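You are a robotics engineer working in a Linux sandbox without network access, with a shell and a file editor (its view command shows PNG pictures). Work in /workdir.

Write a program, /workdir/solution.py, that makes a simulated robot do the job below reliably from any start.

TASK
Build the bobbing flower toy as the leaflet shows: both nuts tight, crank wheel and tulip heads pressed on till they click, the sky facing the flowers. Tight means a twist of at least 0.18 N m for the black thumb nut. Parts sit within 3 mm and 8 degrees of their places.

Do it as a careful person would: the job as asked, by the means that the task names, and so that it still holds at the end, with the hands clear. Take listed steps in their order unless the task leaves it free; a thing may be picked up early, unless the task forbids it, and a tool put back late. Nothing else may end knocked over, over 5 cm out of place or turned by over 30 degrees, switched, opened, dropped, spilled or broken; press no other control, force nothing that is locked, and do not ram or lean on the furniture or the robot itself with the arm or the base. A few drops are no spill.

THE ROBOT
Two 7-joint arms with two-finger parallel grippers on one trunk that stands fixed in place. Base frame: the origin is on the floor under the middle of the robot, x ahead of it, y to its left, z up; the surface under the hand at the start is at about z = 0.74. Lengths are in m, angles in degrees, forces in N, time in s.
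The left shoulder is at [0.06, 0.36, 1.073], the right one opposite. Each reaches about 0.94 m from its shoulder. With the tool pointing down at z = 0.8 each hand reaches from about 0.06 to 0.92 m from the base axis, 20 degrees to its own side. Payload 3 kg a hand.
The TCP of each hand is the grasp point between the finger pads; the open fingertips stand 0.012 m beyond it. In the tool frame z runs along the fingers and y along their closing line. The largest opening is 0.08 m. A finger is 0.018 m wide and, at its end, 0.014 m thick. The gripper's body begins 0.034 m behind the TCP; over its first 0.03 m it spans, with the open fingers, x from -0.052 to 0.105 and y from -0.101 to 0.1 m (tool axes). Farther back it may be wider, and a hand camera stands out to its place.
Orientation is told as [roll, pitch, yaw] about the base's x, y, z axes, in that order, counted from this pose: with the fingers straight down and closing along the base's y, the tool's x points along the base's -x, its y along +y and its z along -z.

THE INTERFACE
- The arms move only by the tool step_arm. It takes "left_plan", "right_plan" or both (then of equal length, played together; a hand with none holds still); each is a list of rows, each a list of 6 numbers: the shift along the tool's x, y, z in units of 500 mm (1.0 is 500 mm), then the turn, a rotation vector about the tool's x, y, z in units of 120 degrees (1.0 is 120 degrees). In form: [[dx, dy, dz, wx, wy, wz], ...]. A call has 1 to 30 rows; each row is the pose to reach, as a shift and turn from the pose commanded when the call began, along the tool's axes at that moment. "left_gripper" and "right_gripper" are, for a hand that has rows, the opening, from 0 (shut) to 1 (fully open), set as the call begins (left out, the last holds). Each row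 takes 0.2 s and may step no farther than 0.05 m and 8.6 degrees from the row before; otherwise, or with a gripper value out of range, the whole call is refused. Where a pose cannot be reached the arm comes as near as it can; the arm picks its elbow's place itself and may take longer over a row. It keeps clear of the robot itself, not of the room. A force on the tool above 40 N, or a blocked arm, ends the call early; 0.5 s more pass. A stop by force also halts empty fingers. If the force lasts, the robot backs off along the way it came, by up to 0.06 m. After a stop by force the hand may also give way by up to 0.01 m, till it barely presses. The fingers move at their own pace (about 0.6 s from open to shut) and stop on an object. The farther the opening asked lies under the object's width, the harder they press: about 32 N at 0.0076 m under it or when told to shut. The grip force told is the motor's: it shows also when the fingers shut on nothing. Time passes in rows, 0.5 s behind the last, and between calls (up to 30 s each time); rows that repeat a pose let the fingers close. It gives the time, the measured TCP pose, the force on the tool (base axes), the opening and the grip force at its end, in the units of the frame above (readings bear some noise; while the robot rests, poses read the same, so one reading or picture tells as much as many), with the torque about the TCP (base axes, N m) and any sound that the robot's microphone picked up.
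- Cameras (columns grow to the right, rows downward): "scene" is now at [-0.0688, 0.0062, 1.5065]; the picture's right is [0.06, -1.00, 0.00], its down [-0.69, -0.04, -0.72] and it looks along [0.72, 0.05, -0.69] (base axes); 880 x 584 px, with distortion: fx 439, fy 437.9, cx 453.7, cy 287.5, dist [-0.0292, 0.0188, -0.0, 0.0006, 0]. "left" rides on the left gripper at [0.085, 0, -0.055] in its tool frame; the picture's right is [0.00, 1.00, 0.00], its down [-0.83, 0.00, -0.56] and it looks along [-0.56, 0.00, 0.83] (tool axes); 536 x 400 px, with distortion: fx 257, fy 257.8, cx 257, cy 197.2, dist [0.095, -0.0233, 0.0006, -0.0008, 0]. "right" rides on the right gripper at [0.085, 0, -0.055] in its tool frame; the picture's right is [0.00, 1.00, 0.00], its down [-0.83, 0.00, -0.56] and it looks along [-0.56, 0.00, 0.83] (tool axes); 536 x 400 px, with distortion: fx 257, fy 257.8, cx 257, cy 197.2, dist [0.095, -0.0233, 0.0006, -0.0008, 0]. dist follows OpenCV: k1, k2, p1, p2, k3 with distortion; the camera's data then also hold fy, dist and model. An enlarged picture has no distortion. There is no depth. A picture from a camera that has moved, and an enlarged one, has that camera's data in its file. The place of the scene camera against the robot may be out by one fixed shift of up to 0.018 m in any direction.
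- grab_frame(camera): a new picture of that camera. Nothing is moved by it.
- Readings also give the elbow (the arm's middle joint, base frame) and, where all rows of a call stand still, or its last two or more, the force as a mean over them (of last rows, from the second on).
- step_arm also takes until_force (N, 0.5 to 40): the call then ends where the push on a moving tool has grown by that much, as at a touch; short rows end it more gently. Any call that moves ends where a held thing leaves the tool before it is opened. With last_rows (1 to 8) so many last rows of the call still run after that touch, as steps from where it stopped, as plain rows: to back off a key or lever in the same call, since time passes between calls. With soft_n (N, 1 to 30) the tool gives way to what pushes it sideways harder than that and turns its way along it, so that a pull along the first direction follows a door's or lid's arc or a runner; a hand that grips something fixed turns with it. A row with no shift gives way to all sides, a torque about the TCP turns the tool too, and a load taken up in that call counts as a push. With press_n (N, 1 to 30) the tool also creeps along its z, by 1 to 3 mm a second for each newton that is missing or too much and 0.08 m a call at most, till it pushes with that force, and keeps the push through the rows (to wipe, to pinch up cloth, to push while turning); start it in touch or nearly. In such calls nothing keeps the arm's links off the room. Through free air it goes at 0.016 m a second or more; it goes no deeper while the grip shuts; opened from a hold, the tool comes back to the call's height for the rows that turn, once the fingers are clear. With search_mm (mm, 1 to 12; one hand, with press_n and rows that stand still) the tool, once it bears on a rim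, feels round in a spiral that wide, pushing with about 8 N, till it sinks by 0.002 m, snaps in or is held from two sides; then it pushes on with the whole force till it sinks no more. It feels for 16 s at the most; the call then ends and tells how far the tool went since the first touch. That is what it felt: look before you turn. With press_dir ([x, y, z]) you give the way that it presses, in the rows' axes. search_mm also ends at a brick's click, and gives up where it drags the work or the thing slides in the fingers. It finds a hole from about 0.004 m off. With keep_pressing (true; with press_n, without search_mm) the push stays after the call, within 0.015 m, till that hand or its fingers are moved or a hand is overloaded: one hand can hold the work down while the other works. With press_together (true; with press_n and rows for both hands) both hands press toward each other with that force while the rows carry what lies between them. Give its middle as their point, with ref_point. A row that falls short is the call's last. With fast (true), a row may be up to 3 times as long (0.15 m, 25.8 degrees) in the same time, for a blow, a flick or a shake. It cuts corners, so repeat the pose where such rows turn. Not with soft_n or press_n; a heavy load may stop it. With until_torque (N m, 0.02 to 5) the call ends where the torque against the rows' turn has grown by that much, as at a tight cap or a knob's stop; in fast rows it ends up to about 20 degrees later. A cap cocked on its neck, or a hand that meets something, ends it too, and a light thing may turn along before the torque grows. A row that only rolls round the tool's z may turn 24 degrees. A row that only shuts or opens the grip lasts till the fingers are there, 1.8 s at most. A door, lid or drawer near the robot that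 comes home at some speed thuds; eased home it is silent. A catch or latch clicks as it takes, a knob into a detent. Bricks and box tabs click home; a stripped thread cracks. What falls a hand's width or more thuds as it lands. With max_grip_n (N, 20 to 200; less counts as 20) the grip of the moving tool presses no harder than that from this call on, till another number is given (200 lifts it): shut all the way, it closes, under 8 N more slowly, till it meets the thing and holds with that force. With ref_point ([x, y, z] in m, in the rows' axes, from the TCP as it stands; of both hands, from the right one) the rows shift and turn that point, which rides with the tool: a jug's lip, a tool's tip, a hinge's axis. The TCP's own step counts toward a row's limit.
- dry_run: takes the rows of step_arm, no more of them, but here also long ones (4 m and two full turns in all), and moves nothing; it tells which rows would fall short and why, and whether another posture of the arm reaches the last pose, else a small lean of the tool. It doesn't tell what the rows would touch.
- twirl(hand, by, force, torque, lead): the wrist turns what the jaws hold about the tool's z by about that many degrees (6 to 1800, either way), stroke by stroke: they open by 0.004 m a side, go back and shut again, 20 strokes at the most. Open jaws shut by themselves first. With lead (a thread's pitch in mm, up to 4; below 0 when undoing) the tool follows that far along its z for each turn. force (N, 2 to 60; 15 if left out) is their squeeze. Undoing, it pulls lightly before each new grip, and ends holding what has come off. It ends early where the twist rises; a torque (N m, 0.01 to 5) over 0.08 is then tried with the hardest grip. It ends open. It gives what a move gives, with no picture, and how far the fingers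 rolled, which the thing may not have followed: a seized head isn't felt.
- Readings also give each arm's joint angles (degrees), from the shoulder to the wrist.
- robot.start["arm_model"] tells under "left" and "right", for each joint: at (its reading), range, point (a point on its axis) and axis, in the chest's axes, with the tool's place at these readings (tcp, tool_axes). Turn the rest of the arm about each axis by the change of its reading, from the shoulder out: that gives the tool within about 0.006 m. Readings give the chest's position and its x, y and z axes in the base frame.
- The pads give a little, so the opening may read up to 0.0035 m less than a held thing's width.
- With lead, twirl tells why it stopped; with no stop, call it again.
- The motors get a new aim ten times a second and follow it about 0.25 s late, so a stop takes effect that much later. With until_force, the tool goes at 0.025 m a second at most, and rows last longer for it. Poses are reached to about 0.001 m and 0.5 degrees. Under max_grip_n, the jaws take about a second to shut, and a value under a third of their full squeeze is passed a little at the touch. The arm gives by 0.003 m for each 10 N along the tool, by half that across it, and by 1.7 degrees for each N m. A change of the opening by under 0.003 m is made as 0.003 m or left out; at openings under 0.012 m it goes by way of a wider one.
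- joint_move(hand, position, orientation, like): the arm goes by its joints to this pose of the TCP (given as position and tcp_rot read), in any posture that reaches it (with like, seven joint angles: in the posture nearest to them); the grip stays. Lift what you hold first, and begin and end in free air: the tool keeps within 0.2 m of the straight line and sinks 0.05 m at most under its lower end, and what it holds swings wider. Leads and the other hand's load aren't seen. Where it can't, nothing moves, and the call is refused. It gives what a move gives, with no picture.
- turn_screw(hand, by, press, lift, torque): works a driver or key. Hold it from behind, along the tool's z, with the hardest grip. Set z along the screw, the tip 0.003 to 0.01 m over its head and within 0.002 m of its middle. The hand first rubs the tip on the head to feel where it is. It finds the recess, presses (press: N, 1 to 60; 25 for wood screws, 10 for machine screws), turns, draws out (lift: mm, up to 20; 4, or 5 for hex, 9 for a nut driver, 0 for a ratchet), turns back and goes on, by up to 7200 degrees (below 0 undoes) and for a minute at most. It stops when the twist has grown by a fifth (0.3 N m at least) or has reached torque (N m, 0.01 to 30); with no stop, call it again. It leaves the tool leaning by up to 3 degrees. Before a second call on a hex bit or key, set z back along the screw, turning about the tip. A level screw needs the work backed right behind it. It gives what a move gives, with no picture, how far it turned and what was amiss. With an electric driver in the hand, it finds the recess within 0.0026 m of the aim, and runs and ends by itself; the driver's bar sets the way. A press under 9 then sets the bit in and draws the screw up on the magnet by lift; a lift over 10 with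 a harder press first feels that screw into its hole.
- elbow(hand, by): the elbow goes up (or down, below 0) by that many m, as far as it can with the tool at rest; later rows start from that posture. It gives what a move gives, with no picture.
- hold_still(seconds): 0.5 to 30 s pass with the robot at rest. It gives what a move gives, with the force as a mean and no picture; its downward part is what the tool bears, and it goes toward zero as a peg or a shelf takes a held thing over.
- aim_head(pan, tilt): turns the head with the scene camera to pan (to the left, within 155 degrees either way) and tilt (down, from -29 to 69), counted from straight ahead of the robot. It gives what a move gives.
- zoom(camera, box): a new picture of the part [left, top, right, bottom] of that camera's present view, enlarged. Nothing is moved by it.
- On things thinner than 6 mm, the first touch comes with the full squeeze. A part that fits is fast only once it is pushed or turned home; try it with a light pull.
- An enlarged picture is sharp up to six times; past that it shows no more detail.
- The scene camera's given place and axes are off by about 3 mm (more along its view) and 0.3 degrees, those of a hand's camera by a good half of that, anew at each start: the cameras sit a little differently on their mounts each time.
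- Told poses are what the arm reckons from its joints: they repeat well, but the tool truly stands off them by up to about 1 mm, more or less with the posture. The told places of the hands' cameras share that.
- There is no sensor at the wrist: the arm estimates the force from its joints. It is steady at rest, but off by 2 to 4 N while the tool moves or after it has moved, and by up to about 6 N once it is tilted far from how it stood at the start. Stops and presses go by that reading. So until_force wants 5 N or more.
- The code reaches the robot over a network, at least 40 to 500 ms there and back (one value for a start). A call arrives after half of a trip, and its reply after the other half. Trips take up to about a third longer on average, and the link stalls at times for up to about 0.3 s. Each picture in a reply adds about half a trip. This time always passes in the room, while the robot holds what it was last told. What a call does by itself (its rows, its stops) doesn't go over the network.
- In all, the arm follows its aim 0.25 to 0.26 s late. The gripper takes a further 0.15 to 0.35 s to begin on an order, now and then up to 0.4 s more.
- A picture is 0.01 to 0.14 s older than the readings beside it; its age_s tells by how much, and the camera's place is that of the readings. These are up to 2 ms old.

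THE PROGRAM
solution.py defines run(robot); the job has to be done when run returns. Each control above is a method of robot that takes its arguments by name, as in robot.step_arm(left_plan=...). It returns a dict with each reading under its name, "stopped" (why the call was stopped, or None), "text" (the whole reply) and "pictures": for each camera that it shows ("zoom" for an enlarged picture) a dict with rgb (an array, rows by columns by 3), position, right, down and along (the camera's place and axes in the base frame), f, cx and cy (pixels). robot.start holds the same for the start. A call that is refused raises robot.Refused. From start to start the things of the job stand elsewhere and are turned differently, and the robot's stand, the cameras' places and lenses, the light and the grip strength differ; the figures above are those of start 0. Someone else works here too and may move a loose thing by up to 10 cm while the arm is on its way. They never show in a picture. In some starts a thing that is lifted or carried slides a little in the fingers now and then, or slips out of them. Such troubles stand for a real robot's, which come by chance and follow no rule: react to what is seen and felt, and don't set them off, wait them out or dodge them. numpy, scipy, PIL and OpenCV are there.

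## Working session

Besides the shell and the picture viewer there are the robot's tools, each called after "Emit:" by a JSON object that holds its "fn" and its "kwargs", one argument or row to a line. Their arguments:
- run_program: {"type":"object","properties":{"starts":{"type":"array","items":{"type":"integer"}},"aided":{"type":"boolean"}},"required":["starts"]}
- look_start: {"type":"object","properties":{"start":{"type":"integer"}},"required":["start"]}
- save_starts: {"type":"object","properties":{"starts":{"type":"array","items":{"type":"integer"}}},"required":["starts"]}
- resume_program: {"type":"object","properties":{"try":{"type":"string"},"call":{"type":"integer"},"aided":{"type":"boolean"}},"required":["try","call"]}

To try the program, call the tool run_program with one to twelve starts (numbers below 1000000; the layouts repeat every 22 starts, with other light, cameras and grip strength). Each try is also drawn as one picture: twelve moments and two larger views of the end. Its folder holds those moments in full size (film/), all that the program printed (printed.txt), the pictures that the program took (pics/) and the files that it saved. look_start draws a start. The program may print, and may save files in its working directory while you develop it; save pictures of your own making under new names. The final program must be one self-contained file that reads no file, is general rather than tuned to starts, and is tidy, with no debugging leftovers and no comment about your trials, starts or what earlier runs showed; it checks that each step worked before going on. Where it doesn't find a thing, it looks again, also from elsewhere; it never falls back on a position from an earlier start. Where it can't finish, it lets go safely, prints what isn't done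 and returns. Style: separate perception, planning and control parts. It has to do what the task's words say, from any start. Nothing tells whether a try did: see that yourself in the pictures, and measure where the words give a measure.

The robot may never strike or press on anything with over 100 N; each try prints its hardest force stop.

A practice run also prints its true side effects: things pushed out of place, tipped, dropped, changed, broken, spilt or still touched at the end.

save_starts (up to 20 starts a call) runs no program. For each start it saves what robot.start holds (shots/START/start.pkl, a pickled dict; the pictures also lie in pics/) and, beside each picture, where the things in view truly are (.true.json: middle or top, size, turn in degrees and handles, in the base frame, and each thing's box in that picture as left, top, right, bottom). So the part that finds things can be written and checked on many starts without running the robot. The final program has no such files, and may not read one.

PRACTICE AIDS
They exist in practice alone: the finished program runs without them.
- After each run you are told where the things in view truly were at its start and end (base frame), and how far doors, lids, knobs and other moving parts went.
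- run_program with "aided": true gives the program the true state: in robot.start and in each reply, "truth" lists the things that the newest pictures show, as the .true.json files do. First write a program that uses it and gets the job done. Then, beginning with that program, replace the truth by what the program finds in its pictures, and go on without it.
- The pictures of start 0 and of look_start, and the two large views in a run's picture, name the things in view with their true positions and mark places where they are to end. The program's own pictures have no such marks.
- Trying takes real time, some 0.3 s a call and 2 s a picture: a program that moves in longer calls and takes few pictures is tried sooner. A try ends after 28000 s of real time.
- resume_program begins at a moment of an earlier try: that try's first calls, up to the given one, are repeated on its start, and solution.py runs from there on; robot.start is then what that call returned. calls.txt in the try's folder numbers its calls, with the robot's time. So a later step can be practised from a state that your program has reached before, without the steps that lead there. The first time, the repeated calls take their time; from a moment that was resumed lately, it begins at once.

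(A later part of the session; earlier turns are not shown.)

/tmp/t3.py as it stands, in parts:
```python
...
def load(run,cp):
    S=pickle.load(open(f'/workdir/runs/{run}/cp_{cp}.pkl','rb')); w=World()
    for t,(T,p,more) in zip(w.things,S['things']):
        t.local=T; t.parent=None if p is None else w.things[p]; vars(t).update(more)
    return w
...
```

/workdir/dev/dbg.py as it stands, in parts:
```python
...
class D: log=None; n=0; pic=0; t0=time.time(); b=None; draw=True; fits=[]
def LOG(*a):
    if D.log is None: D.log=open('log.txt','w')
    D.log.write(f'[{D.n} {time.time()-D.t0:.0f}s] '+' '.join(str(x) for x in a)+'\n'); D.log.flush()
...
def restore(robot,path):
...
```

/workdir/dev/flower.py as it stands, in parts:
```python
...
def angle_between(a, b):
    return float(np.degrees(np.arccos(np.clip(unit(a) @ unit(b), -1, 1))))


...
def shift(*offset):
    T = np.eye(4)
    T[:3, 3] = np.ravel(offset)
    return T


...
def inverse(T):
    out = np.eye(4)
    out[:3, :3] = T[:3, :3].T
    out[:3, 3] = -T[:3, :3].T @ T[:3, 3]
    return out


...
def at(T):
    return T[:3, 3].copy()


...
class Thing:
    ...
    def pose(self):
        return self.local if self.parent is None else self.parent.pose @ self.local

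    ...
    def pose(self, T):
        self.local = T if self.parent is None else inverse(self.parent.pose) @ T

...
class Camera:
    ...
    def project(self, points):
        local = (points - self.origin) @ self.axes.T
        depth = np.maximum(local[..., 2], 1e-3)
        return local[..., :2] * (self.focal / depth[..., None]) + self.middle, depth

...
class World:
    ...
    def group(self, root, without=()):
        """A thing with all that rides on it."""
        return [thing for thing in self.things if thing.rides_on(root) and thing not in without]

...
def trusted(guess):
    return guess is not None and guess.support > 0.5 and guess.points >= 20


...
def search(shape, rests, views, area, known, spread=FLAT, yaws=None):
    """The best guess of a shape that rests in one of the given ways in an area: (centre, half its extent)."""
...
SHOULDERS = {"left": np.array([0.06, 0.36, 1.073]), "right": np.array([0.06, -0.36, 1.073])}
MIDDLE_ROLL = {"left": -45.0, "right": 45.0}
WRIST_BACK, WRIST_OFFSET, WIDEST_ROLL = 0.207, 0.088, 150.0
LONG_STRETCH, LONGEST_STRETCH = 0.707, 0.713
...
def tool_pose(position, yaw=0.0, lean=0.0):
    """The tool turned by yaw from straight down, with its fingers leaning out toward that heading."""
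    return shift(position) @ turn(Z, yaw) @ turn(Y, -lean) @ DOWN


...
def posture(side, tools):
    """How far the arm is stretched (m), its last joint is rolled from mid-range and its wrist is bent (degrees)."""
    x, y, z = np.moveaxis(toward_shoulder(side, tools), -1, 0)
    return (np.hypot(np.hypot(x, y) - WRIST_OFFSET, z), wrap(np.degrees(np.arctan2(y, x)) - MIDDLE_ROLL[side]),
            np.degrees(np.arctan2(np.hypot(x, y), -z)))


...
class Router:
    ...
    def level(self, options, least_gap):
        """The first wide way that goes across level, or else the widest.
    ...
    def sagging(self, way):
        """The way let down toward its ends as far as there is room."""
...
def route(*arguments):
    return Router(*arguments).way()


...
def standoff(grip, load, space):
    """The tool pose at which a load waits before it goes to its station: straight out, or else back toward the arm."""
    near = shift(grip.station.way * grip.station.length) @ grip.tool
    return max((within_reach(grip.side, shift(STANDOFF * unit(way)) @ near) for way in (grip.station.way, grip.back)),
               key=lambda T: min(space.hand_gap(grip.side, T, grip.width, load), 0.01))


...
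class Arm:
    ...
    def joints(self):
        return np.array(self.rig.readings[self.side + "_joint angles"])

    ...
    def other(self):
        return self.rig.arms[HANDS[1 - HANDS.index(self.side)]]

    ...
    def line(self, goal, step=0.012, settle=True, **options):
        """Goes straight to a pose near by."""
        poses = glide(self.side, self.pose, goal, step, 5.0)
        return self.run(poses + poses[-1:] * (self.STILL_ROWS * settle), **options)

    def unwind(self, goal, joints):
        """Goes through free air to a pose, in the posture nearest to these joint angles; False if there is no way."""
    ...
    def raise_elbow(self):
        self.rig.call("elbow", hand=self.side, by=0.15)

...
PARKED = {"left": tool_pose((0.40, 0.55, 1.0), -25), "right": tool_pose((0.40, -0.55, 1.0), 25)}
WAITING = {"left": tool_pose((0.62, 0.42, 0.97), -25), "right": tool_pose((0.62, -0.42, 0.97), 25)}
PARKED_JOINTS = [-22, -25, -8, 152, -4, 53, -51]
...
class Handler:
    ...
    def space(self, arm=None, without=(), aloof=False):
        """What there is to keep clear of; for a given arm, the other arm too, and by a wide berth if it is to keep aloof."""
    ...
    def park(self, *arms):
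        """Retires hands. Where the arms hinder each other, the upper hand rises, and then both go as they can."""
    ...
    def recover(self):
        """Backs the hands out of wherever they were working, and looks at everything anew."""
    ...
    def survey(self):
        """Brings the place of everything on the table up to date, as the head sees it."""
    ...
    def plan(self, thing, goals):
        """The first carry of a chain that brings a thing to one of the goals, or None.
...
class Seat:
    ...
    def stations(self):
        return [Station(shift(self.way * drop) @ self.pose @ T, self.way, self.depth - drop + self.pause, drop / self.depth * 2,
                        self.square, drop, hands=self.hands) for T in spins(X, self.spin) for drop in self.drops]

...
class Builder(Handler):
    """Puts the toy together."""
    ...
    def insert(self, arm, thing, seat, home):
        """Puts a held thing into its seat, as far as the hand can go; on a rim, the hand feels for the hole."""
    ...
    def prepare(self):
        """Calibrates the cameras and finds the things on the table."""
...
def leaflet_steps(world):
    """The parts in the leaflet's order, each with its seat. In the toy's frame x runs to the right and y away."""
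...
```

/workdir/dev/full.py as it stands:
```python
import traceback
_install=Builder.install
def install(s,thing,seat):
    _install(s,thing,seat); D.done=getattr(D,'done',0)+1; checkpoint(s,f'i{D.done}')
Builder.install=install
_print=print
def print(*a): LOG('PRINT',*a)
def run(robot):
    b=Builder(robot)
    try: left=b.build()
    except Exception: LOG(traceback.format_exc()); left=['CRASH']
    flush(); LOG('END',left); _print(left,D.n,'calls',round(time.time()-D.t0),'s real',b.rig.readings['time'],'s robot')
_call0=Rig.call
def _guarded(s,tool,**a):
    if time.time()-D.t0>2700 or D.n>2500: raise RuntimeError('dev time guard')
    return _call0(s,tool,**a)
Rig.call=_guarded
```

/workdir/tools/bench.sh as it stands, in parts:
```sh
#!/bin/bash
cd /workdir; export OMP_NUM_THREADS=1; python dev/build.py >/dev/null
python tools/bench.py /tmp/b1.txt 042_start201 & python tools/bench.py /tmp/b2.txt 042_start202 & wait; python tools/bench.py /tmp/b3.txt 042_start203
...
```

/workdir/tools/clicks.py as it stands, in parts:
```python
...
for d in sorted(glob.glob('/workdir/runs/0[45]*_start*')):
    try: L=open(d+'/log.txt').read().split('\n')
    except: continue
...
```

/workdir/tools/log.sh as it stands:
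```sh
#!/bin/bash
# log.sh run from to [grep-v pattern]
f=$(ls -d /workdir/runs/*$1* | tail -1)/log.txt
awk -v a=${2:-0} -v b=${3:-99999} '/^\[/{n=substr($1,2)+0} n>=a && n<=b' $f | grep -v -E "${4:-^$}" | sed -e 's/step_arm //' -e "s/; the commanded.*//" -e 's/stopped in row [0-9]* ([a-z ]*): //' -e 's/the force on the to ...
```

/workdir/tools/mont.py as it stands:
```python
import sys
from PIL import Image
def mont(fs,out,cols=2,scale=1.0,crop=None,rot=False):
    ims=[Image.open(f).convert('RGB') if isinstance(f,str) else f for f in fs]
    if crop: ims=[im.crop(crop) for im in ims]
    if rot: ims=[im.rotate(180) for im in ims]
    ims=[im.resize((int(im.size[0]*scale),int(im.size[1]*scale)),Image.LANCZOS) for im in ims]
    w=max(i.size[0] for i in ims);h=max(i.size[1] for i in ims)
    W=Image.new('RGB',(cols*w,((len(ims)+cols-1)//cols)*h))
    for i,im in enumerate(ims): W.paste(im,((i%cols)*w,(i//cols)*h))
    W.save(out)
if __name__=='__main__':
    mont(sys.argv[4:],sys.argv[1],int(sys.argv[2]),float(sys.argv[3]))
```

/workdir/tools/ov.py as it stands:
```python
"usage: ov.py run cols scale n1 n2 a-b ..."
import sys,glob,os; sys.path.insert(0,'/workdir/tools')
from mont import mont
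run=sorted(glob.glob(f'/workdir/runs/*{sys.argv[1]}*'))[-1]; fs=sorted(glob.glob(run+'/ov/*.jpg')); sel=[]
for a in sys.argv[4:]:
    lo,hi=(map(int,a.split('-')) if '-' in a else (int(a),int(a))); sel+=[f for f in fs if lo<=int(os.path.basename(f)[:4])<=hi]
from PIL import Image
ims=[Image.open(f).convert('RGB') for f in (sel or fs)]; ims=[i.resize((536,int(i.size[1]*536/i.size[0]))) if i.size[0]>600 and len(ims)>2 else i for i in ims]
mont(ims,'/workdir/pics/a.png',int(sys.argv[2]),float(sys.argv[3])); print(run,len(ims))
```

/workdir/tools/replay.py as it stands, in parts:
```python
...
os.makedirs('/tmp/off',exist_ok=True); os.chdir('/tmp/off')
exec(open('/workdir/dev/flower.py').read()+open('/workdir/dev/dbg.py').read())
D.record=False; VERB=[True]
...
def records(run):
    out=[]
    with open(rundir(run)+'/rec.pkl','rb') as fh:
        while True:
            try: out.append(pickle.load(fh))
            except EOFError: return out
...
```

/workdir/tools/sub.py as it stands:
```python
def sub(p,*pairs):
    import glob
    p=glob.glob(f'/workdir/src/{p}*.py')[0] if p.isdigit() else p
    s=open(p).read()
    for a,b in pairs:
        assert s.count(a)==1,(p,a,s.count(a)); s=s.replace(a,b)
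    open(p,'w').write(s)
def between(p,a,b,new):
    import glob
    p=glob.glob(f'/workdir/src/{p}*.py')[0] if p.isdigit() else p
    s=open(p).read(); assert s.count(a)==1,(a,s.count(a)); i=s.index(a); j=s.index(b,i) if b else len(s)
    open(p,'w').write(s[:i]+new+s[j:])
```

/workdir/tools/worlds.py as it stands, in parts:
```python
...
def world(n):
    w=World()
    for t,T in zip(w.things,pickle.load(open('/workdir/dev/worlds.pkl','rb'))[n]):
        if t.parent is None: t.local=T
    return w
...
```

```bash
cd /workdir && grep -n "leaflet" runs/055_start336/log.txt | head -12 | cut -c1-200; cat > /tmp/b.py <<'E'
import sys,pickle,glob,re
import numpy as np
exec(open('/workdir/dev/flower.py').read()); exec(open('/workdir/dev/dbg.py').read())
D.log=open('/dev/null','w'); D.record=False
def straight(side,T):
    s,r,b=posture(side,np.array(T)); return 107-b-100*s
class R: start=None
for r in sorted(glob.glob('/workdir/runs/055_start*'))+sorted(glob.glob('/workdir/runs/053_start*')):
    try: b=restore(R,r+'/cp_i16.pkl')
    except Exception as e: continue
    w=b.world
    thing,seat=list(leaflet_steps(w))[16]
    # state at the first in-hand look of the toadstool
    recs=[]
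    with open(r+'/rec.pkl','rb') as f:
        while True:
            try: recs.append(pickle.load(f))
            except EOFError: break
    ix=w.things.index(thing)
    c=[x for x in recs if x['name']=='sight' and x['args'][0]==('thing',ix)]
    if not c: continue
    b=restore(R,c[0]['state']); w=b.world; thing,seat=list(leaflet_steps(w))[16]
    pl=b.plan(thing,seat.stations())
    if not pl: print(r[-3:],'none'); continue
    pick,place=pl; arm=b.arms[pick.side]
    start=shift(pick.station.way*pick.station.length)@pick.tool
    thing.parent=arm; thing.local=inverse(pick.tool)@pick.station.pose; arm.load=thing
    type(arm).pose=property(lambda s,start=start,arm=arm: start if s is arm else PARKED[s.side])
    goal=standoff(place,thing,b.space(arm))
    way=route(arm.side,start,goal,b.space(arm,aloof=True),0.032,thing) or route(arm.side,start,goal,b.space(arm),0.032,thing)
    P=[T for s in way for T in s]
    J=[l for l in open(r+'/log.txt') if "'J'" in l and 'right' in l and int(l[1:].split()[0])>c[0]['n']]
    print(r[-3:],pick.side,'lean',round(angle_between(start[:3,2],-Z)),round(angle_between(goal[:3,2],-Z)),straight(arm.side,P).round().astype(int).tolist(),re.search(r"'J', (\[.*?\])",J[0]).group(1),flush=True)
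E
OMP_NUM_THREADS=1 timeout 250 python /tmp/b.py
```

```text
18:[16 39s]     fit [16] leaflet s0.18 n68 d[ 4.   1.5 -0.  -0.  -0.   1.2] {}
19:[16 39s]     fit [16] leaflet s0.63 n68 d[27.1 -1.7  0.7 -0.2  0.  -7. ] {}
20:[16 39s]     fit [16] leaflet s0.67 n69 d[29.5  1.3  0.5 -0.1  0.   7.1] {}
21:[16 40s]     fit [16] leaflet s0.19 n68 d[ 9.1  1.7  0.  -0.  -0.   2.6] {}
22:[16 52s]     fit [16] leaflet s0.82 n57 d[ 3.9 -4.9  0.   0.  -0.   0. ] {}
23:[16 53s]     fit [16] leaflet s0.72 n57 d[ 3.9 -7.2  0.  -0.  -0.   0. ] {}
24:[16 53s]     fit [16] leaflet s0.68 n57 d[ 3.3  1.4  0.   0.  -0.  -0.1] {}
25:[16 53s]     fit [16] leaflet s0.68 n56 d[ 3.3 -3.4  0.  -0.  -0.  -0.3] {}
520:[229 630s]     fit [229] leaflet s0.87 n55 d[ 0.8 -0.3  0.   0.   0.  -0. ] {}
331 right lean 45 45 [-24, -21, -18, -15, -12, -9, -9, -5, -1, 0, 3, 6, 7, 9, 10, 10, 10, 10, 9, 7, 4, 4] [76, 65, -40, 90, 62, 2, -8]
332 right lean 45 45 [-4, -2, -1, 1, 3, 4, 6, 7, 7, 6, 6, 5, 4, 4, 4, 3, 3, 3, 2, 4, 6] [48, 48, -16, 90, -83, 6, -73]
333 right lean 45 45 [0, 2, 3, 4, 5, 6, 7, 7, 6, 5, 4, 3, 3, 2, 2, 1, 1, 1, 2, 4, 6] [30, -24, -47, 150, -27, 40, -49]
334 right lean 45 45 [-11, -8, -5, -2, 1, 4, 7, 7, 11, 13, 15, 16, 17, 17, 15, 14, 11, 8, 5, 1, -4, -8, -9] [88, 76, -59, 89, 50, 17, 30]
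335 right lean 45 45 [-13, -9, -6, -3, 0, 4, 7, 7, 10, 12, 14, 15, 16, 15, 14, 12, 10, 7, 4, 0, -4, -9, -10] [91, 80, -62, 88, 57, 20, 26]
337 right lean 45 45 [-22, -19, -16, -12, -9, -6, -6, -2, 1, 4, 6, 8, 9, 10, 10, 9, 8, 7, 5, 2, -1, -4, -8, -8] [87, 78, -59, 86, 54, 17, 25]
338 right lean 45 45 [0, 2, 4, 6, 8, 10, 12, 12, 11, 10, 9, 8, 7, 7, 6, 5, 5, 4, 3, 4, 4] [58, 51, -29, 93, -64, 1, -83]
342 right lean 45 45 [1, 4, 6, 9, 11, 13, 13, 12, 11, 10, 9, 7, 6, 4, 3, 3, 2, 2, 3, 5] [75, 51, -55, 116, -57, -12, -75]
344 right lean 52 52 [3, 6, 8, 10, 12, 14, 16, 18, 20, 20, 18, 15, 11, 8, 6, 3, 0, -3, -5, -8, -10, -13, -13] [82, 72, -51, 82, -5, 15, -103]
345 right lean 45 45 [-4, -1, 2, 5, 8, 11, 14, 17, 17, 20, 22, 22, 22, 21, 19, 15, 12, 8, 3, 2] [53, 71, -14, 44, 152, -33, -119]
346 right lean 45 45 [-4, -2, -1, 1, 2, 4, 5, 5, 4, 4, 3, 3, 2, 2, 2, 2, 2, 2, 4, 5] [55, 51, -26, 91, -68, 0, -82]
323 right lean 45 45 [-4, -1, 2, 5, 8, 11, 14, 17, 17, 20, 21, 21, 21, 19, 17, 14, 10, 6, 2, -3, -8, -9] [92, 81, -63, 90, 60, 20, 26]
324 right lean 45 45 [1, 4, 8, 11, 14, 18, 21, 21, 24, 24, 24, 21, 18, 14, 9, 4, -2, -7, -8] [90, 77, -59, 91, 54, 17, 26]
325 right lean 45 24 [-30, -28, -25, -23, -20, -18, -15, -15, -15, -15, -15, -15, -15, -15, -15, -15, -15, -15, -15, -15, -15, -16, -16, -16, -16, -16, -16, -17, -17, -17, -17, -18, -18, -18, -18, -19, -19, -17, -15, -13] [-4, 24, 26, 124, 44, 26, -36]
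326 right lean 45 45 [-4, -3, -2, -1, 0, 0, 1, 1, 1, 1, 1, 0, -1, -1, -2, -2, -3, -3, -4, -4, -2, 0, 2, 4] [65, 52, -34, 95, -56, -2, -87]
327 right lean 45 45 [-7, -5, -3, -2, -1, 0, 0, 0, 0, -1, -1, 0, 0, 0, 0, 1, 1, 2, 3, 5] [61, 54, -33, 94, -47, -4, -98]
329 right lean 45 45 [-3, -2, 0, 2, 3, 4, 6, 6, 5, 4, 4, 3, 3, 3, 2, 2, 2, 2, 4, 5] [60, 52, -31, 93, -58, -2, -89]
330 right lean 45 45 [-30, -28, -26, -24, -23, -21, -19, -18, -18, -17, -16, -15, -14, -13, -12, -11, -11, -10, -9, -8, -8, -7, -6, -6, -5, -4, -4, -3, -3, -2, -2, -2, -1, -1, -1, 0, 0, 0, 0, 0, 0, 0, 0, 0, 0, 0, 0, -1, -1, -1, -1, -2, -2, -3, -3, -1, 1, 3, 5] [16, 23, 15, 114, 57, 12, -31]
339 right lean 45 45 [-18, -16, -14, -12, -10, -8, -7, -7, -6, -6, -5, -5, -4, -4, -3, -2, -1, 0, 1, 2, 3, 1] [34, 49, 4, 88, -88, 18, -77]
340 right lean 45 45 [-15, -12, -9, -6, -3, 0, 3, 3, 6, 9, 12, 14, 15, 15, 15, 14, 12, 10, 7, 4, 1, -3, -7, -8] [-35, -18, 12, 149, 12, 49, -60]
341 right lean 45 45 [-9, -7, -5, -3, -1, 0, 2, 2, 2, 2, 2, 2, 2, 2, 2, 2, 3, 3, 4, 4, 4] [60, 52, -31, 93, -60, -1, -85]
343 right lean 45 45 [0, 2, 4, 6, 8, 9, 9, 9, 6, 6, 3, 3, 3, 4, 4, 4, 3, 3, 5, 7] [38, 44, -1, 94, -95, 14, -68]
```

```bash
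cd /workdir && cp -r src /tmp/src_055 && cat > /tmp/e.py <<'E'
import sys; sys.path.insert(0,'/workdir/tools')
from sub import sub, between
sub('50',('''def strain(side, tools, leeway=0):
    """What it costs the arm to stand at these tool poses; infinite where it can't. In passing it has some leeway (degrees)."""
    stretch, roll, bend = posture(side, tools)
    lean = np.degrees(np.arccos(np.clip(-tools[..., 2, 2], -1, 1)))
    straightness = 107 - bend - 100 * stretch   # where hand and forearm come into line, the arm swings about
    cost = sum(np.maximum(excess, 0) ** 2 for excess in (
        lean / 40, (stretch - 0.67) / 0.03, (stretch - LONG_STRETCH) / 0.0015, (abs(roll) - 100) / 40, straightness / 10,
        (straightness - 20) / 3))
    able = (0.3 < stretch) & (stretch < LONGEST_STRETCH) & (abs(roll) < WIDEST_ROLL + leeway) & (lean < 80)
    return np.where(able & (bend > 22) & (bend < 135) & (straightness < 26), cost, np.inf)
''','''def straightness(side, tools):
    """How far the wrist is drawn straight (degrees). Where hand and forearm come into line, the arm swings about."""
    stretch, _, bend = posture(side, tools)
    return 107 - bend - 100 * stretch


def strain(side, tools, leeway=0):
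    """What it costs the arm to stand at these tool poses; infinite where it can't. In passing it has some leeway (degrees)."""
    (stretch, roll, bend), straight = posture(side, tools), straightness(side, tools)
    lean = np.degrees(np.arccos(np.clip(-tools[..., 2, 2], -1, 1)))
    cost = sum(np.maximum(excess, 0) ** 2 for excess in (
        lean / 40, (stretch - 0.67) / 0.03, (stretch - LONG_STRETCH) / 0.0015, (abs(roll) - 100) / 40, straight / 10,
        (straight - 20) / 3))
    able = (0.3 < stretch) & (stretch < LONGEST_STRETCH) & (abs(roll) < WIDEST_ROLL + leeway) & (lean < 80)
    return np.where(able & (bend > 22) & (bend < 135) & (straight < 26), cost, np.inf)
'''),
('''    def way(self):
        """The way, or None. A load is carried low, and past what is in the way rather than over it."""
        way = self.level([(righting, back, back) for righting in (0, 0.5) for back in (0, 0.06, 0.15)], 0.004)
''','''    def low_way(self, rightings):
        """A way, or None. A load is carried low, and past what is in the way rather than over it."""
        way = self.level([(righting, back, back) for righting in rightings for back in (0, 0.06, 0.15)], 0.004)
'''),
('''        lanes = [self.level([(0, *np.maximum(ahead - lane, 0))], self.WIDE) for lane in (0.67, 0.64, 0.61) if ahead.max() > lane]
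        return min((self.sagging(way) for way in [way, *lanes] if way), key=self.exposure)
''','''        lanes = [self.level([(rightings[0], *np.maximum(ahead - lane, 0))], self.WIDE)
                 for lane in (0.67, 0.64, 0.61) if ahead.max() > lane]
        return min((self.sagging(way) for way in [way, *lanes] if way), key=self.exposure)

    def way(self):
        """The way, or None. The tool gives up half of its lean where the wrist would else be drawn straight in passing."""
        def straightest(stretches):
            return straightness(self.side, np.vstack(stretches)).max()

        way = self.low_way((0, 0.5))
        if way and straightest(way) > max(14, straightest([[self.start, self.goal]]) + 4):
            way = min(way, self.low_way((0.5,)) or way, key=straightest)
        return way
'''))
sub('60',('''    @property
    def elbow(self):''','''    @property
    def twisted(self):
        """Whether the wrist has swung over and run into the end of its range."""
        return self.joints[5] < -20 and abs(self.joints[4]) > 120

    @property
    def elbow(self):'''))
sub('70',('''        place = WAITING[arm.side] if arm.load else PARKED[arm.side]
''','''        place = WAITING[arm.side] if arm.load else PARKED[arm.side]
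        if arm.twisted:
            self.untwist(arm)
'''),
('''    def retire(self, arm):''','''    def untwist(self, arm):
        """Draws a hand back from the things on the table, and brings its arm round by the joints."""
        arm.line(shift(min(0.5 - arm.pose[0, 3], 0), 0, 0.05) @ arm.pose, 0.008, until_force=12)
        for y in (arm.pose[1, 3], SHOULDERS[arm.side][1]):
            if arm.twisted:
                arm.unwind(tool_pose((0.53, y, 1.08), MIDDLE_ROLL[arm.side]), PARKED_JOINTS)

    def retire(self, arm):'''),
('''            elif arm.load and arm.load.doubts > 1:
                self.park(arm)''','''            elif arm.load and arm.load.doubts > 1:
                self.park(arm)'''),
('''            if arm.load:
                arm.raise_elbow()
        self.survey()
''','''            if arm.load:
                arm.raise_elbow()
        self.survey()
        self.park(*[arm for arm in self.arms.values() if arm.twisted])
'''))
sub('35',('''    if not trusted(guess) or guess.support < 0.65:
        guess = better''','''    if not (trusted(guess) and (guess.support > 0.65 or root is world.leaflet)):
        guess = better'''),
('''    if world.leaflet.known:
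        points''','''    if world.leaflet.known and world.leaflet.pose[0, 1] > 0:
        points'''))
sub('30',('''    votes = []
    for view in views:
        pixels, depth = view.project(points)''','''    if not len(points):
        return
    votes = []
    for view in views:
        pixels, depth = view.project(points)'''))
E
python /tmp/e.py && python dev/build.py && OMP_NUM_THREADS=1 timeout 250 python /tmp/b.py 2>&1 | cut -c1-200; ls dev; cat dev/build.py
```

```text
331 right lean 45 45 [-24, -21, -18, -15, -12, -9, -9, -5, -1, 0, 3, 6, 7, 9, 10, 10, 10, 10, 9, 7, 4, 4] [76, 65, -40, 90, 62, 2, -8]
332 right lean 45 45 [-4, -2, -1, 1, 3, 4, 6, 7, 7, 6, 6, 5, 4, 4, 4, 3, 3, 3, 2, 4, 6] [48, 48, -16, 90, -83, 6, -73]
333 right lean 45 45 [0, 2, 3, 4, 5, 6, 7, 7, 6, 5, 4, 3, 3, 2, 2, 1, 1, 1, 2, 4, 6] [30, -24, -47, 150, -27, 40, -49]
334 right lean 45 45 [-12, -11, -11, -10, -10, -10, -10, -10, -9, -9, -9, -10, -11, -12, -14, -17, -19, -22, -25, -19, -14, -9] [88, 76, -59, 89, 50, 17, 30]
335 right lean 45 45 [-14, -13, -12, -11, -11, -11, -10, -10, -10, -10, -10, -11, -12, -13, -15, -18, -20, -23, -26, -20, -14, -10] [91, 80, -62, 88, 57, 20, 26]
337 right lean 45 45 [-22, -19, -16, -12, -9, -6, -6, -2, 1, 4, 6, 8, 9, 10, 10, 9, 8, 7, 5, 2, -1, -4, -8, -8] [87, 78, -59, 86, 54, 17, 25]
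338 right lean 45 45 [0, 2, 4, 6, 8, 10, 12, 12, 11, 10, 9, 8, 7, 7, 6, 5, 5, 4, 3, 4, 4] [58, 51, -29, 93, -64, 1, -83]
342 right lean 45 45 [1, 4, 6, 9, 11, 13, 13, 12, 11, 10, 9, 7, 6, 4, 3, 3, 2, 2, 3, 5] [75, 51, -55, 116, -57, -12, -75]
344 right lean 52 52 [1, 2, 2, 2, 2, 2, 2, 1, 1, 1, 1, 1, -1, -3, -5, -8, -10, -12, -15, -17, -19, -22, -24, -27, -22, -19, -15, -13] [82, 72, -51, 82, -5, 15, -103]
345 right lean 45 45 [-6, -6, -5, -5, -5, -5, -5, -6, -6, -6, -6, -6, -7, -9, -11, -13, -15, -17, -20, -14, -9, -3, 2] [53, 71, -14, 44, 152, -33, -119]
346 right lean 45 45 [-4, -2, -1, 1, 2, 4, 5, 5, 4, 4, 3, 3, 2, 2, 2, 2, 2, 2, 4, 5] [55, 51, -26, 91, -68, 0, -82]
323 right lean 45 45 [-6, -6, -5, -5, -5, -5, -5, -6, -6, -6, -6, -7, -9, -11, -13, -16, -18, -22, -25, -19, -14, -9] [92, 81, -63, 90, 60, 20, 26]
324 right lean 45 45 [-2, -2, -2, -2, -3, -4, -4, -4, -5, -5, -6, -8, -10, -12, -15, -18, -21, -25, -19, -13, -8] [90, 77, -59, 91, 54, 17, 26]
325 right lean 45 24 [-30, -28, -25, -23, -20, -18, -15, -15, -15, -15, -15, -15, -15, -15, -15, -15, -15, -15, -15, -15, -15, -16, -16, -16, -16, -16, -16, -17, -17, -17, -17, -18, -18, -18, -18, -19
326 right lean 45 45 [-4, -3, -2, -1, 0, 0, 1, 1, 1, 1, 1, 0, -1, -1, -2, -2, -3, -3, -4, -4, -2, 0, 2, 4] [65, 52, -34, 95, -56, -2, -87]
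327 right lean 45 45 [-7, -5, -3, -2, -1, 0, 0, 0, 0, -1, -1, 0, 0, 0, 0, 1, 1, 2, 3, 5] [61, 54, -33, 94, -47, -4, -98]
329 right lean 45 45 [-3, -2, 0, 2, 3, 4, 6, 6, 5, 4, 4, 3, 3, 3, 2, 2, 2, 2, 4, 5] [60, 52, -31, 93, -58, -2, -89]
330 right lean 45 45 [-30, -28, -26, -24, -23, -21, -19, -18, -18, -17, -16, -15, -14, -13, -12, -11, -11, -10, -9, -8, -8, -7, -6, -6, -5, -4, -4, -3, -3, -2, -2, -2, -1, -1, -1, 0, 0, 0, 0, 0, 0, 0,
339 right lean 45 45 [-18, -16, -14, -12, -10, -8, -7, -7, -6, -6, -5, -5, -4, -4, -3, -2, -1, 0, 1, 2, 3, 1] [34, 49, 4, 88, -88, 18, -77]
340 right lean 45 45 [-16, -15, -14, -13, -13, -12, -12, -12, -11, -10, -10, -10, -11, -12, -13, -15, -17, -20, -22, -25, -20, -16, -11, -8] [-35, -18, 12, 149, 12, 49, -60]
341 right lean 45 45 [-9, -7, -5, -3, -1, 0, 2, 2, 2, 2, 2, 2, 2, 2, 2, 2, 3, 3, 4, 4, 4] [60, 52, -31, 93, -60, -1, -85]
343 right lean 45 45 [0, 2, 4, 6, 8, 9, 9, 9, 6, 6, 3, 3, 3, 4, 4, 4, 3, 3, 5, 7] [38, 44, -1, 94, -95, 14, -68]
W.pkl
__pycache__
build.py
dbg.py
fen.py
flower.py
full.py
lab.py
lab_a.pkl
lab_b.pkl
lab_set.py
labels.pkl
lib0.py
models0.py
res.py
s1.py
s2.py
solution_044.py
src_045
src_046
survey.py
t1.py
t2.py
t3.py
t4.py
worlds.pkl
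"""usage: build.py [hook]  -> concatenates src/*.py into flower.py (importable) and solution.py (plus a dev hook)"""
import glob,sys
def text(): return ''.join(open(f).read() for f in sorted(glob.glob('/workdir/src/[0-9]*.py')))
if __name__=='__main__':
    t=text(); open('/workdir/dev/flower.py','w').write(t)
    if len(sys.argv)>1:
        for h in sys.argv[1:]:
            if h!='final': t+='\n\n'+open(f'/workdir/dev/{h}.py').read()
        open('/workdir/solution.py','w').write(t)
```

```bash
cd /workdir && cat > /tmp/e.py <<'E'
import sys; sys.path.insert(0,'/workdir/tools')
from sub import sub, between
sub('30',('''    if not len(points):
        return
    votes = []''','''    votes = []'''))
sub('70',('''        """Tries a step till it has worked, and tells whether it has."""''','''        """Tries a step till it has worked, and tells whether it has. Sums that don't come out are a mishap like any other."""'''),
('''            except Mishap as mishap:
                print(f"Trouble''','''            except Exception as mishap:
                print(f"Trouble'''))
E
python /tmp/e.py
python - <<'E'
s=open('/workdir/dev/full.py').read()
s=s.replace("def print(*a): LOG('PRINT',*a)","def print(*a):\n    LOG('PRINT',*a)\n    if sys.exc_info()[1] is not None and not isinstance(sys.exc_info()[1],Mishap): LOG(traceback.format_exc()); _print('EXC',*a)")
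open('/workdir/dev/full.py','w').write(s)
open('/workdir/dev/tw.py','w').write('''
def run(robot):
    b=Builder(robot); b.prepare(); arm=b.arms['right']
    for p,yaw,like in (((.668,.11,.86),11,[53,71,-14,44,152,-33,-119]),((.62,-.25,.85),18,[6,40,11,93,163,-33,-172])):
        LOG('flip',arm.unwind(tool_pose((.6,p[1],1.05),yaw,70),like),arm.joints)
        try: arm.line(tool_pose(p,yaw,45),.02)
        except Mishap as e: LOG(e)
        LOG('now',arm.twisted,arm.joints); _print(arm.twisted,arm.joints,at(arm.pose))
        b.recover(); LOG('after',arm.joints); _print(arm.twisted,arm.joints,at(arm.pose))
''')
E
python dev/build.py dbg full tw
```

```text
(no output)
```

Emit:
{"fn": "run_program", "kwargs": {
  "starts": [345],
  "aided": true
}}

```text
start 345: the program ran to its end; ended at 104 s after 29 calls; force stops 0; side effects: none; picture: runs/056_start345/film.png
truly, at the start (base frame, m): crank toy base middle [0.814, 0.069, 0.798], turned -88.0 degrees; blue side wall middle [0.6, 0.397, 0.791], turned -73.0 degrees; blue side wall middle [0.617, 0.342, 0.791], turned -73.0 degrees; camshaft middle [0.672, 0.085, 0.773], turned 100.0 degrees; green deck middle [0.569, 0.068, 0.753], turned -84.0 degrees; medium green stem middle [0.854, -0.313, 0.809], turned -90.0 degrees; leaf pair middle [0.617, -0.151, 0.747], turned -134.0 degrees; long green stem middle [0.853, -0.221, 0.821], turned -90.0 degrees; leaf pair middle [0.659, -0.223, 0.747], turned -95.0 degrees; short green stem middle [0.853, -0.267, 0.798], turned -90.0 degrees; leaf pair middle [0.649, -0.32, 0.747], turned -102.0 degrees; red toadstool middle [0.853, -0.175, 0.784], turned -90.0 degrees; white fence middle [0.813, 0.377, 0.775], turned -76.0 degrees;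 sky board middle [0.873, 0.392, 0.852], turned -76.0 degrees; black thumb nut middle [0.613, -0.092, 0.748], turned -95.0 degrees; black thumb nut middle [0.583, -0.217, 0.748], turned -81.0 degrees
truly, at the end (base frame, m): crank toy base middle [0.814, 0.069, 0.798], turned -88.0 degrees; blue side wall middle [0.6, 0.397, 0.791], turned -73.0 degrees; blue side wall middle [0.617, 0.342, 0.791], turned -73.0 degrees; camshaft middle [0.672, 0.085, 0.773], turned 100.0 degrees; green deck middle [0.569, 0.068, 0.753], turned -84.0 degrees; medium green stem middle [0.854, -0.313, 0.809], turned -90.0 degrees; leaf pair middle [0.617, -0.151, 0.747], turned -134.0 degrees; long green stem middle [0.853, -0.221, 0.821], turned -90.0 degrees; leaf pair middle [0.659, -0.223, 0.747], turned -95.0 degrees; short green stem middle [0.853, -0.267, 0.798], turned -90.0 degrees; leaf pair middle [0.649, -0.32, 0.747], turned -102.0 degrees; red toadstool middle [0.853, -0.175, 0.784], turned -90.0 degrees; white fence middle [0.813, 0.377, 0.775], turned -76.0 degrees; sky board middle [0.873, 0.392, 0.852], turned -76.0 degrees; black thumb nut middle [0.613, -0.092, 0.748], turned -95.0 degrees; black thumb nut middle [0.583, -0.217, 0.748], turned -81.0 degrees
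True [  55.8   69.2  -21.2   45.6  162.4  -32.3 -124.6] [0.67 0.11 0.86]
False [-18.3 -22.6 -11.1 153.1  -5.5  49.1 -50. ] [ 0.4  -0.55  1.  ]
False [-110.2  -37.4  126.3  129.4  139.7   27.  -118.4] [ 0.62 -0.25  0.85]
False [-18.3 -22.7 -11.1 153.2  -5.6  49.2 -49.9] [ 0.4  -0.55  1.  ]
```

```bash
cd /workdir && W=250 tools/log.sh 056_start345 17 29 'fit '; cat > /tmp/fk.py <<'E'
import pickle,numpy as np
from scipy.spatial.transform import Rotation as R
S=pickle.load(open('/workdir/shots/0/start.pkl','rb')); M=S['arm_model']['right']
print({k:(v if k!='joints' else '') for k,v in M.items()} if isinstance(M,dict) else M)
E
python /tmp/fk.py | cut -c1-1500
```

```text
[17] joint_move right 0 {position: [0.6, 0.11, 1.05], orientation: [2.3854160110976376e-15, -69.99999999999999, 11.0], like: [53, 71, -14, 44, 152, -33, -119]} [ 600. 109.9 1050. ] yaw 11 lean 70>11 F [ 0.6 -1.2 -1.2] o 80.0 (J, [101, 58, -64, 91, 13
[17] flip True [101.1 58.3 -63.5 91. 136.6 -13.2 -75.9]
[18] right 14 {} [668.1 109.9 860.1] yaw 11 lean 46>12 F [-0.5 -0.4 0.8] o 80.0 
[18] now True [ 55.8 69.2 -21.2 45.6 162.4 -32.3 -124.6]
[18] recover
[18] survey
[19] right 25 {until_force: 12} [500.2 111.9 910.6] yaw 11 lean 46>12 F [-0.2 -1.5 -0.1] o 80.0 
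[20] joint_move right 0 {position: [0.53, 0.1119, 1.08], orientation: [0.0, 0.0, 45.0], like: [-22, -25, -8, 152, -4, 53, -51]} [ 529.8 111.8 1079.9] yaw 45 lean 0>45 F [-0.3 0.9 -0.6] o 80.0 (J, [39, 21, 7, 90, -3, 70, 2]) 
[21] right 20 {right_gripper: 1.0} [ 434.7 -376.9 1081.3] yaw 30 lean 0>-150 F [-0.9 0.8 1.8] o 80.0 (J, [15, -32, -16, 148, -10, 64, -25]) 
[22] right 13 {} [ 399.8 -550. 1000.2] yaw 25 lean 0>-20 F [0.1 0. 1.7] o 80.0 
[23] joint_move right 0 {position: [0.4, -0.55, 1.0], orientation: [0.0, 0.0, 25.0], like: [-22, -25, -8, 152, -4, 53, -51]} [ 399.9 -550.2 1000.5] yaw 25 lean 0>-20 F [-0.5 -1. 1.7] o 80.0 (J, [-18, -23, -11, 153, -6, 49, -50]) 
[24] after [-18.3 -22.6 -11.1 153.1 -5.5 49.1 -50. ]
[25] joint_move right 0 {position: [0.6, -0.25, 1.05], orientation: [1.5902773407317584e-15, -70.0, 18.0], like: [6, 40, 11, 93, 163, -33, -172]} [ 599.7 -249.8 1050.4] yaw 18 lean 70>18 F [-2.8 0.4 -0.3] o 80.0 (J, [-60, -24, 72, 142, 152, 31, -136]
[25] flip True [ -59.5 -24.3 72. 142. 151.9 31.2 -135.7]
[26] right 14 {} [ 619.8 -250.4 849.8] yaw 18 lean 45>18 F [-1.8 0. -1.1] o 80.0 
[26] now False [-110.2 -37.4 126.3 129.4 139.7 27. -118.4]
[26] recover
[26] survey
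[27] right 26 {right_gripper: 1.0} [ 400.5 -549.7 999.6] yaw 25 lean 0>-65 F [-0.4 -0.8 0.9] o 80.0 (J, [-149, 41, 121, 150, -40, 61, -23]) 
[28] joint_move right 0 {position: [0.4, -0.55, 1.0], orientation: [0.0, 0.0, 25.0], like: [-22, -25, -8, 152, -4, 53, -51]} [ 399.5 -549.7 1000.7] yaw 25 lean 0>-65 F [-0.7 -0.3 0.5] o 80.0 (J, [-18, -23, -11, 153, -6, 49, -50]) 
[29] after [-18.3 -22.7 -11.1 153.2 -5.6 49.2 -49.9]
{'at': [12.96, 13.03, 5.18, 91.35, -1.22, 75.69, 18.31], 'range': [[-164.0, 164.0], [-99.0, 99.0], [-164.0, 164.0], [6.0, 174.0], [-164.0, 164.0], [-33.0, 179.0], [-209.0, 119.0]], 'point': [[0.06, -0.36, 0.0], [0.06, -0.36, 0.0], [0.1294, -0.344, 0.3079], [0.2058, -0.3188, 0.2893], [0.5789, -0.1971, 0.2742], [0.5789, -0.1971, 0.2742], [0.6624, -0.1695, 0.1672]], 'axis': [[0.0, 0.0, 1.0], [-0.2243, 0.9745, 0.0], [0.2198, 0.0506, 0.9742], [-0.3092, 0.9508, 0.0204], [0.9198, 0.3044, -0.2475], [-0.3142, 0.9493, -0.0003], [-0.0002, -0.0004, -1.0]], 'slides': [False, False, False, False, False, False, False], 'tcp': [0.6624, -0.1696, 0.0672], 'tool_axes': [[-1.0, -0.0002, 0.0002], [-0.0002, 1.0, -0.0004], [-0.0002, -0.0004, -1.0]]}
```

```bash
cd /workdir && for s in 331 332 333 334 335 337 338 342 344 346; do W=700 python tools/story.py 055_start$s; done
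```

```text
== 055_start331
== 055_start332
== 055_start333
  i17 515 fingers didn't get round toadstool x2
== 055_start334
  i11 313 leaf pair GONE
== 055_start335
== 055_start337
  i4 107 deck slipped out of fingers
  i16 469 yellow tulip slipped out of fingers
== 055_start338
== 055_start342
  i17 533 toadstool slipped out of fingers
== 055_start344
  i4 108 deck doesn't go in
== 055_start346
  i13 392 leaf pair slipped out of fingers
  i16 481 yellow tulip slipped out of fingers
```

```bash
cd /workdir && W=200 tools/log.sh 055_start345 478 492 | grep -v "leaflet" | tail -70; python tools/ov.py 055_start345 2 1.2 486 488 490 492
```

```text
[478] left 1 {left_gripper: 0.0} [734.8 80. 945.2] yaw -63 lean 16>-64 F [ 2.4 -0.1 1.2] o 34.1 
[479] left 30 {} [735.4 79.8 945.3] yaw -108 lean 16>-105 F [ 2.7 -0.4 1.1] o 33.9 (J, [-4, 44, 31, 80, -6, 59, -86]) 
[480] left 12 {} [734.9 80.3 945.2] yaw -123 lean 16>-121 F [ 3.3 -1.5 0.9] o 33.9 
[480] withdraw left
[481] left 1 {left_gripper: 0.7} [734.8 80.3 945.1] yaw -123 lean 16>-121 F [ 2.1 -1.3 0.6] o 55.9 
[482] left 10 {} [742. 92.2 998. ] yaw -123 lean 16>-121 F [ 1.8 -0.4 1.4] o 55.9 
[483] fit [483] grp s0.28 n89 d[-2. -0. -1.8 -3.3 -2.4 0. ] {}
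[483] fit [483] grp s0.15 n105 d[-0.5 0.4 -0.1 1.4 -2. 0. ] {}
[484] left 20 {left_gripper: 1.0} [ 452.1 481.5 1000.3] yaw -40 lean 2>-122 F [-0.1 -1.2 -0.6] o 80.0 (J, [-35, -18, 17, 148, 8, 51, -64]) 
[485] left 8 {} [399.8 550.3 999.9] yaw -25 lean 0>-25 F [ 2.2 -0.7 0.8] o 80.0 
[486] fit [486] grp s0.42 n111 d[ 0.6 0.1 -0.1 0.8 -2.8 0. ] {scene: [-0.1, 1.0, 0.1]}
[486] fit [486] grp s0.35 n116 d[ 0.6 -0.4 -1.1 1. -2.5 0. ] {scene: [0.7, 1.1, 1.1]}
[486] !! straighten the leaves cant be made out
[486] PRINT Trouble: the leaves cant be made out.
[486] recover
[486] survey
[487] fit [487] grp s0.88 n120 d[ 1.4 -0. -0. 0.1 -0. 0. ] {}
[487] fit [487] grp s0.98 n88 d[ 1.3 0.5 -0. -0. 0. -0.2] {}
[487] fit [487] grp s1.00 n160 d[ 2.1 0.7 -0.1 0. 0. -0.2] {}
[487] fit [487] grp s0.82 n121 d[ 0. 0.1 0.1 -0. 0. -0. ] {}
[487] fit [487] grp s0.99 n184 d[ 1. 0.7 -0.1 0.1 0.1 0. ] {}
[487] straighten leaf pair
[488] fit [488] grp s0.44 n111 d[ 0.5 -0.1 -0.4 0.5 -3.1 0. ] {scene: [0.2, 0.9, 0.4]}
[488] fit [488] grp s0.43 n112 d[ 0.7 -0.4 -1.3 2.2 -3. 0. ] {scene: [0.7, 1.2, 1.3]}
[488] !! straighten the leaves cant be made out
[488] PRINT Trouble: the leaves cant be made out.
[488] recover
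[488] survey
[489] fit [489] grp s0.88 n121 d[ 0.1 -0.3 -0.1 0.1 -0. -0. ] {}
[489] fit [489] grp s0.97 n88 d[ 0. 0.1 -0. -0. 0. -0. ] {}
[489] fit [489] grp s1.00 n160 d[ 0. -0. -0.1 0. 0. -0. ] {}
[489] fit [489] grp s0.82 n122 d[ 0.1 0. 0.1 -0. 0.1 0. ] {}
[489] fit [489] grp s0.99 n183 d[ 0. -0.1 -0.1 0.1 0.1 -0. ] {}
[489] straighten leaf pair
[490] fit [490] grp s0.40 n112 d[ 0.4 -0.1 -0.4 0.4 -3.1 0. ] {scene: [0.3, 0.7, 0.4]}
[490] fit [490] grp s0.38 n112 d[ 0.6 -0.4 -1.3 2. -3. 0. ] {scene: [0.7, 1.0, 1.3]}
[490] !! straighten the leaves cant be made out
[490] PRINT Trouble: the leaves cant be made out.
[490] recover
[490] survey
[491] fit [491] grp s0.89 n121 d[-0.1 0. -0.1 0.1 -0. -0. ] {}
[491] fit [491] grp s0.98 n88 d[ 0. -0.1 -0. -0. 0. -0. ] {}
[491] fit [491] grp s1.00 n160 d[-0. 0. -0.1 0. 0. 0. ] {}
[491] fit [491] grp s0.83 n121 d[ 0.1 -0. 0.1 -0. 0.1 -0.1] {}
[491] fit [491] grp s0.99 n184 d[ 0.1 -0. -0.1 0.1 0.1 0. ] {}
[491] straighten leaf pair
[492] fit [492] grp s0.83 n138 d[ 0.3 0.9 3.4 -2.5 -0.3 -0. ] {scene: [-1.6, 0.6, -3.4]}
[492] fit [492] grp s0.81 n142 d[ 0.4 0.2 1.2 -2.2 -0.3 -0. ] {scene: [-0.2, 0.7, -1.2]}
[492] fit [492] leaf pair s0.88 n147 d[-0.4 -0.5 1.5 -0. -0. -3.6] {scene: [-1.1, 0.5, -1.5]}
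[492] fit [492] leaf pair s0.90 n147 d[ -0.4 -0.5 1.5 -0.1 -0.2 -33.4] {scene: [-1.1, 0.5, -1.5]}
[492] fit [492] leaf pair s0.44 n101 d[-0.3 -0.5 1.5 -0.5 -0.2 9.2] {scene: [-1.1, 0.3, -1.5]}
[492] fit [492] leaf pair s0.41 n104 d[-0.5 -0.4 1.5 -0.3 0.1 0.9] {scene: [-1.0, 0.7, -1.5]}
[492] fit [492] leaf pair s0.28 n124 d[-0.4 -0.5 1.6 -0.1 -0.1 3.7] {scene: [-1.0, 0.6, -1.5]}
[492] fit [492] leaf pair s0.88 n146 d[-0.4 -0.5 1.5 0. 0.2 26. ] {scene: [-1.1, 0.5, -1.5]}
[492] slide long stem
[492] grips_on long stem
[492] -> grips_on 
 pick left [740.6 26.1 968.1] yaw -34 lean 13>-40 open 56 back [-9. 8. 54.] cost 0.0 in-part [ 0. 0. 152.]
 place left [740.6 26.1 968.1] yaw -45 lean 13>-53 open 56 back [-8. 10. 53.] cost 0.0 in-part [ 0. 0. 152.] 0.9s
/workdir/runs/055_start345 4
```

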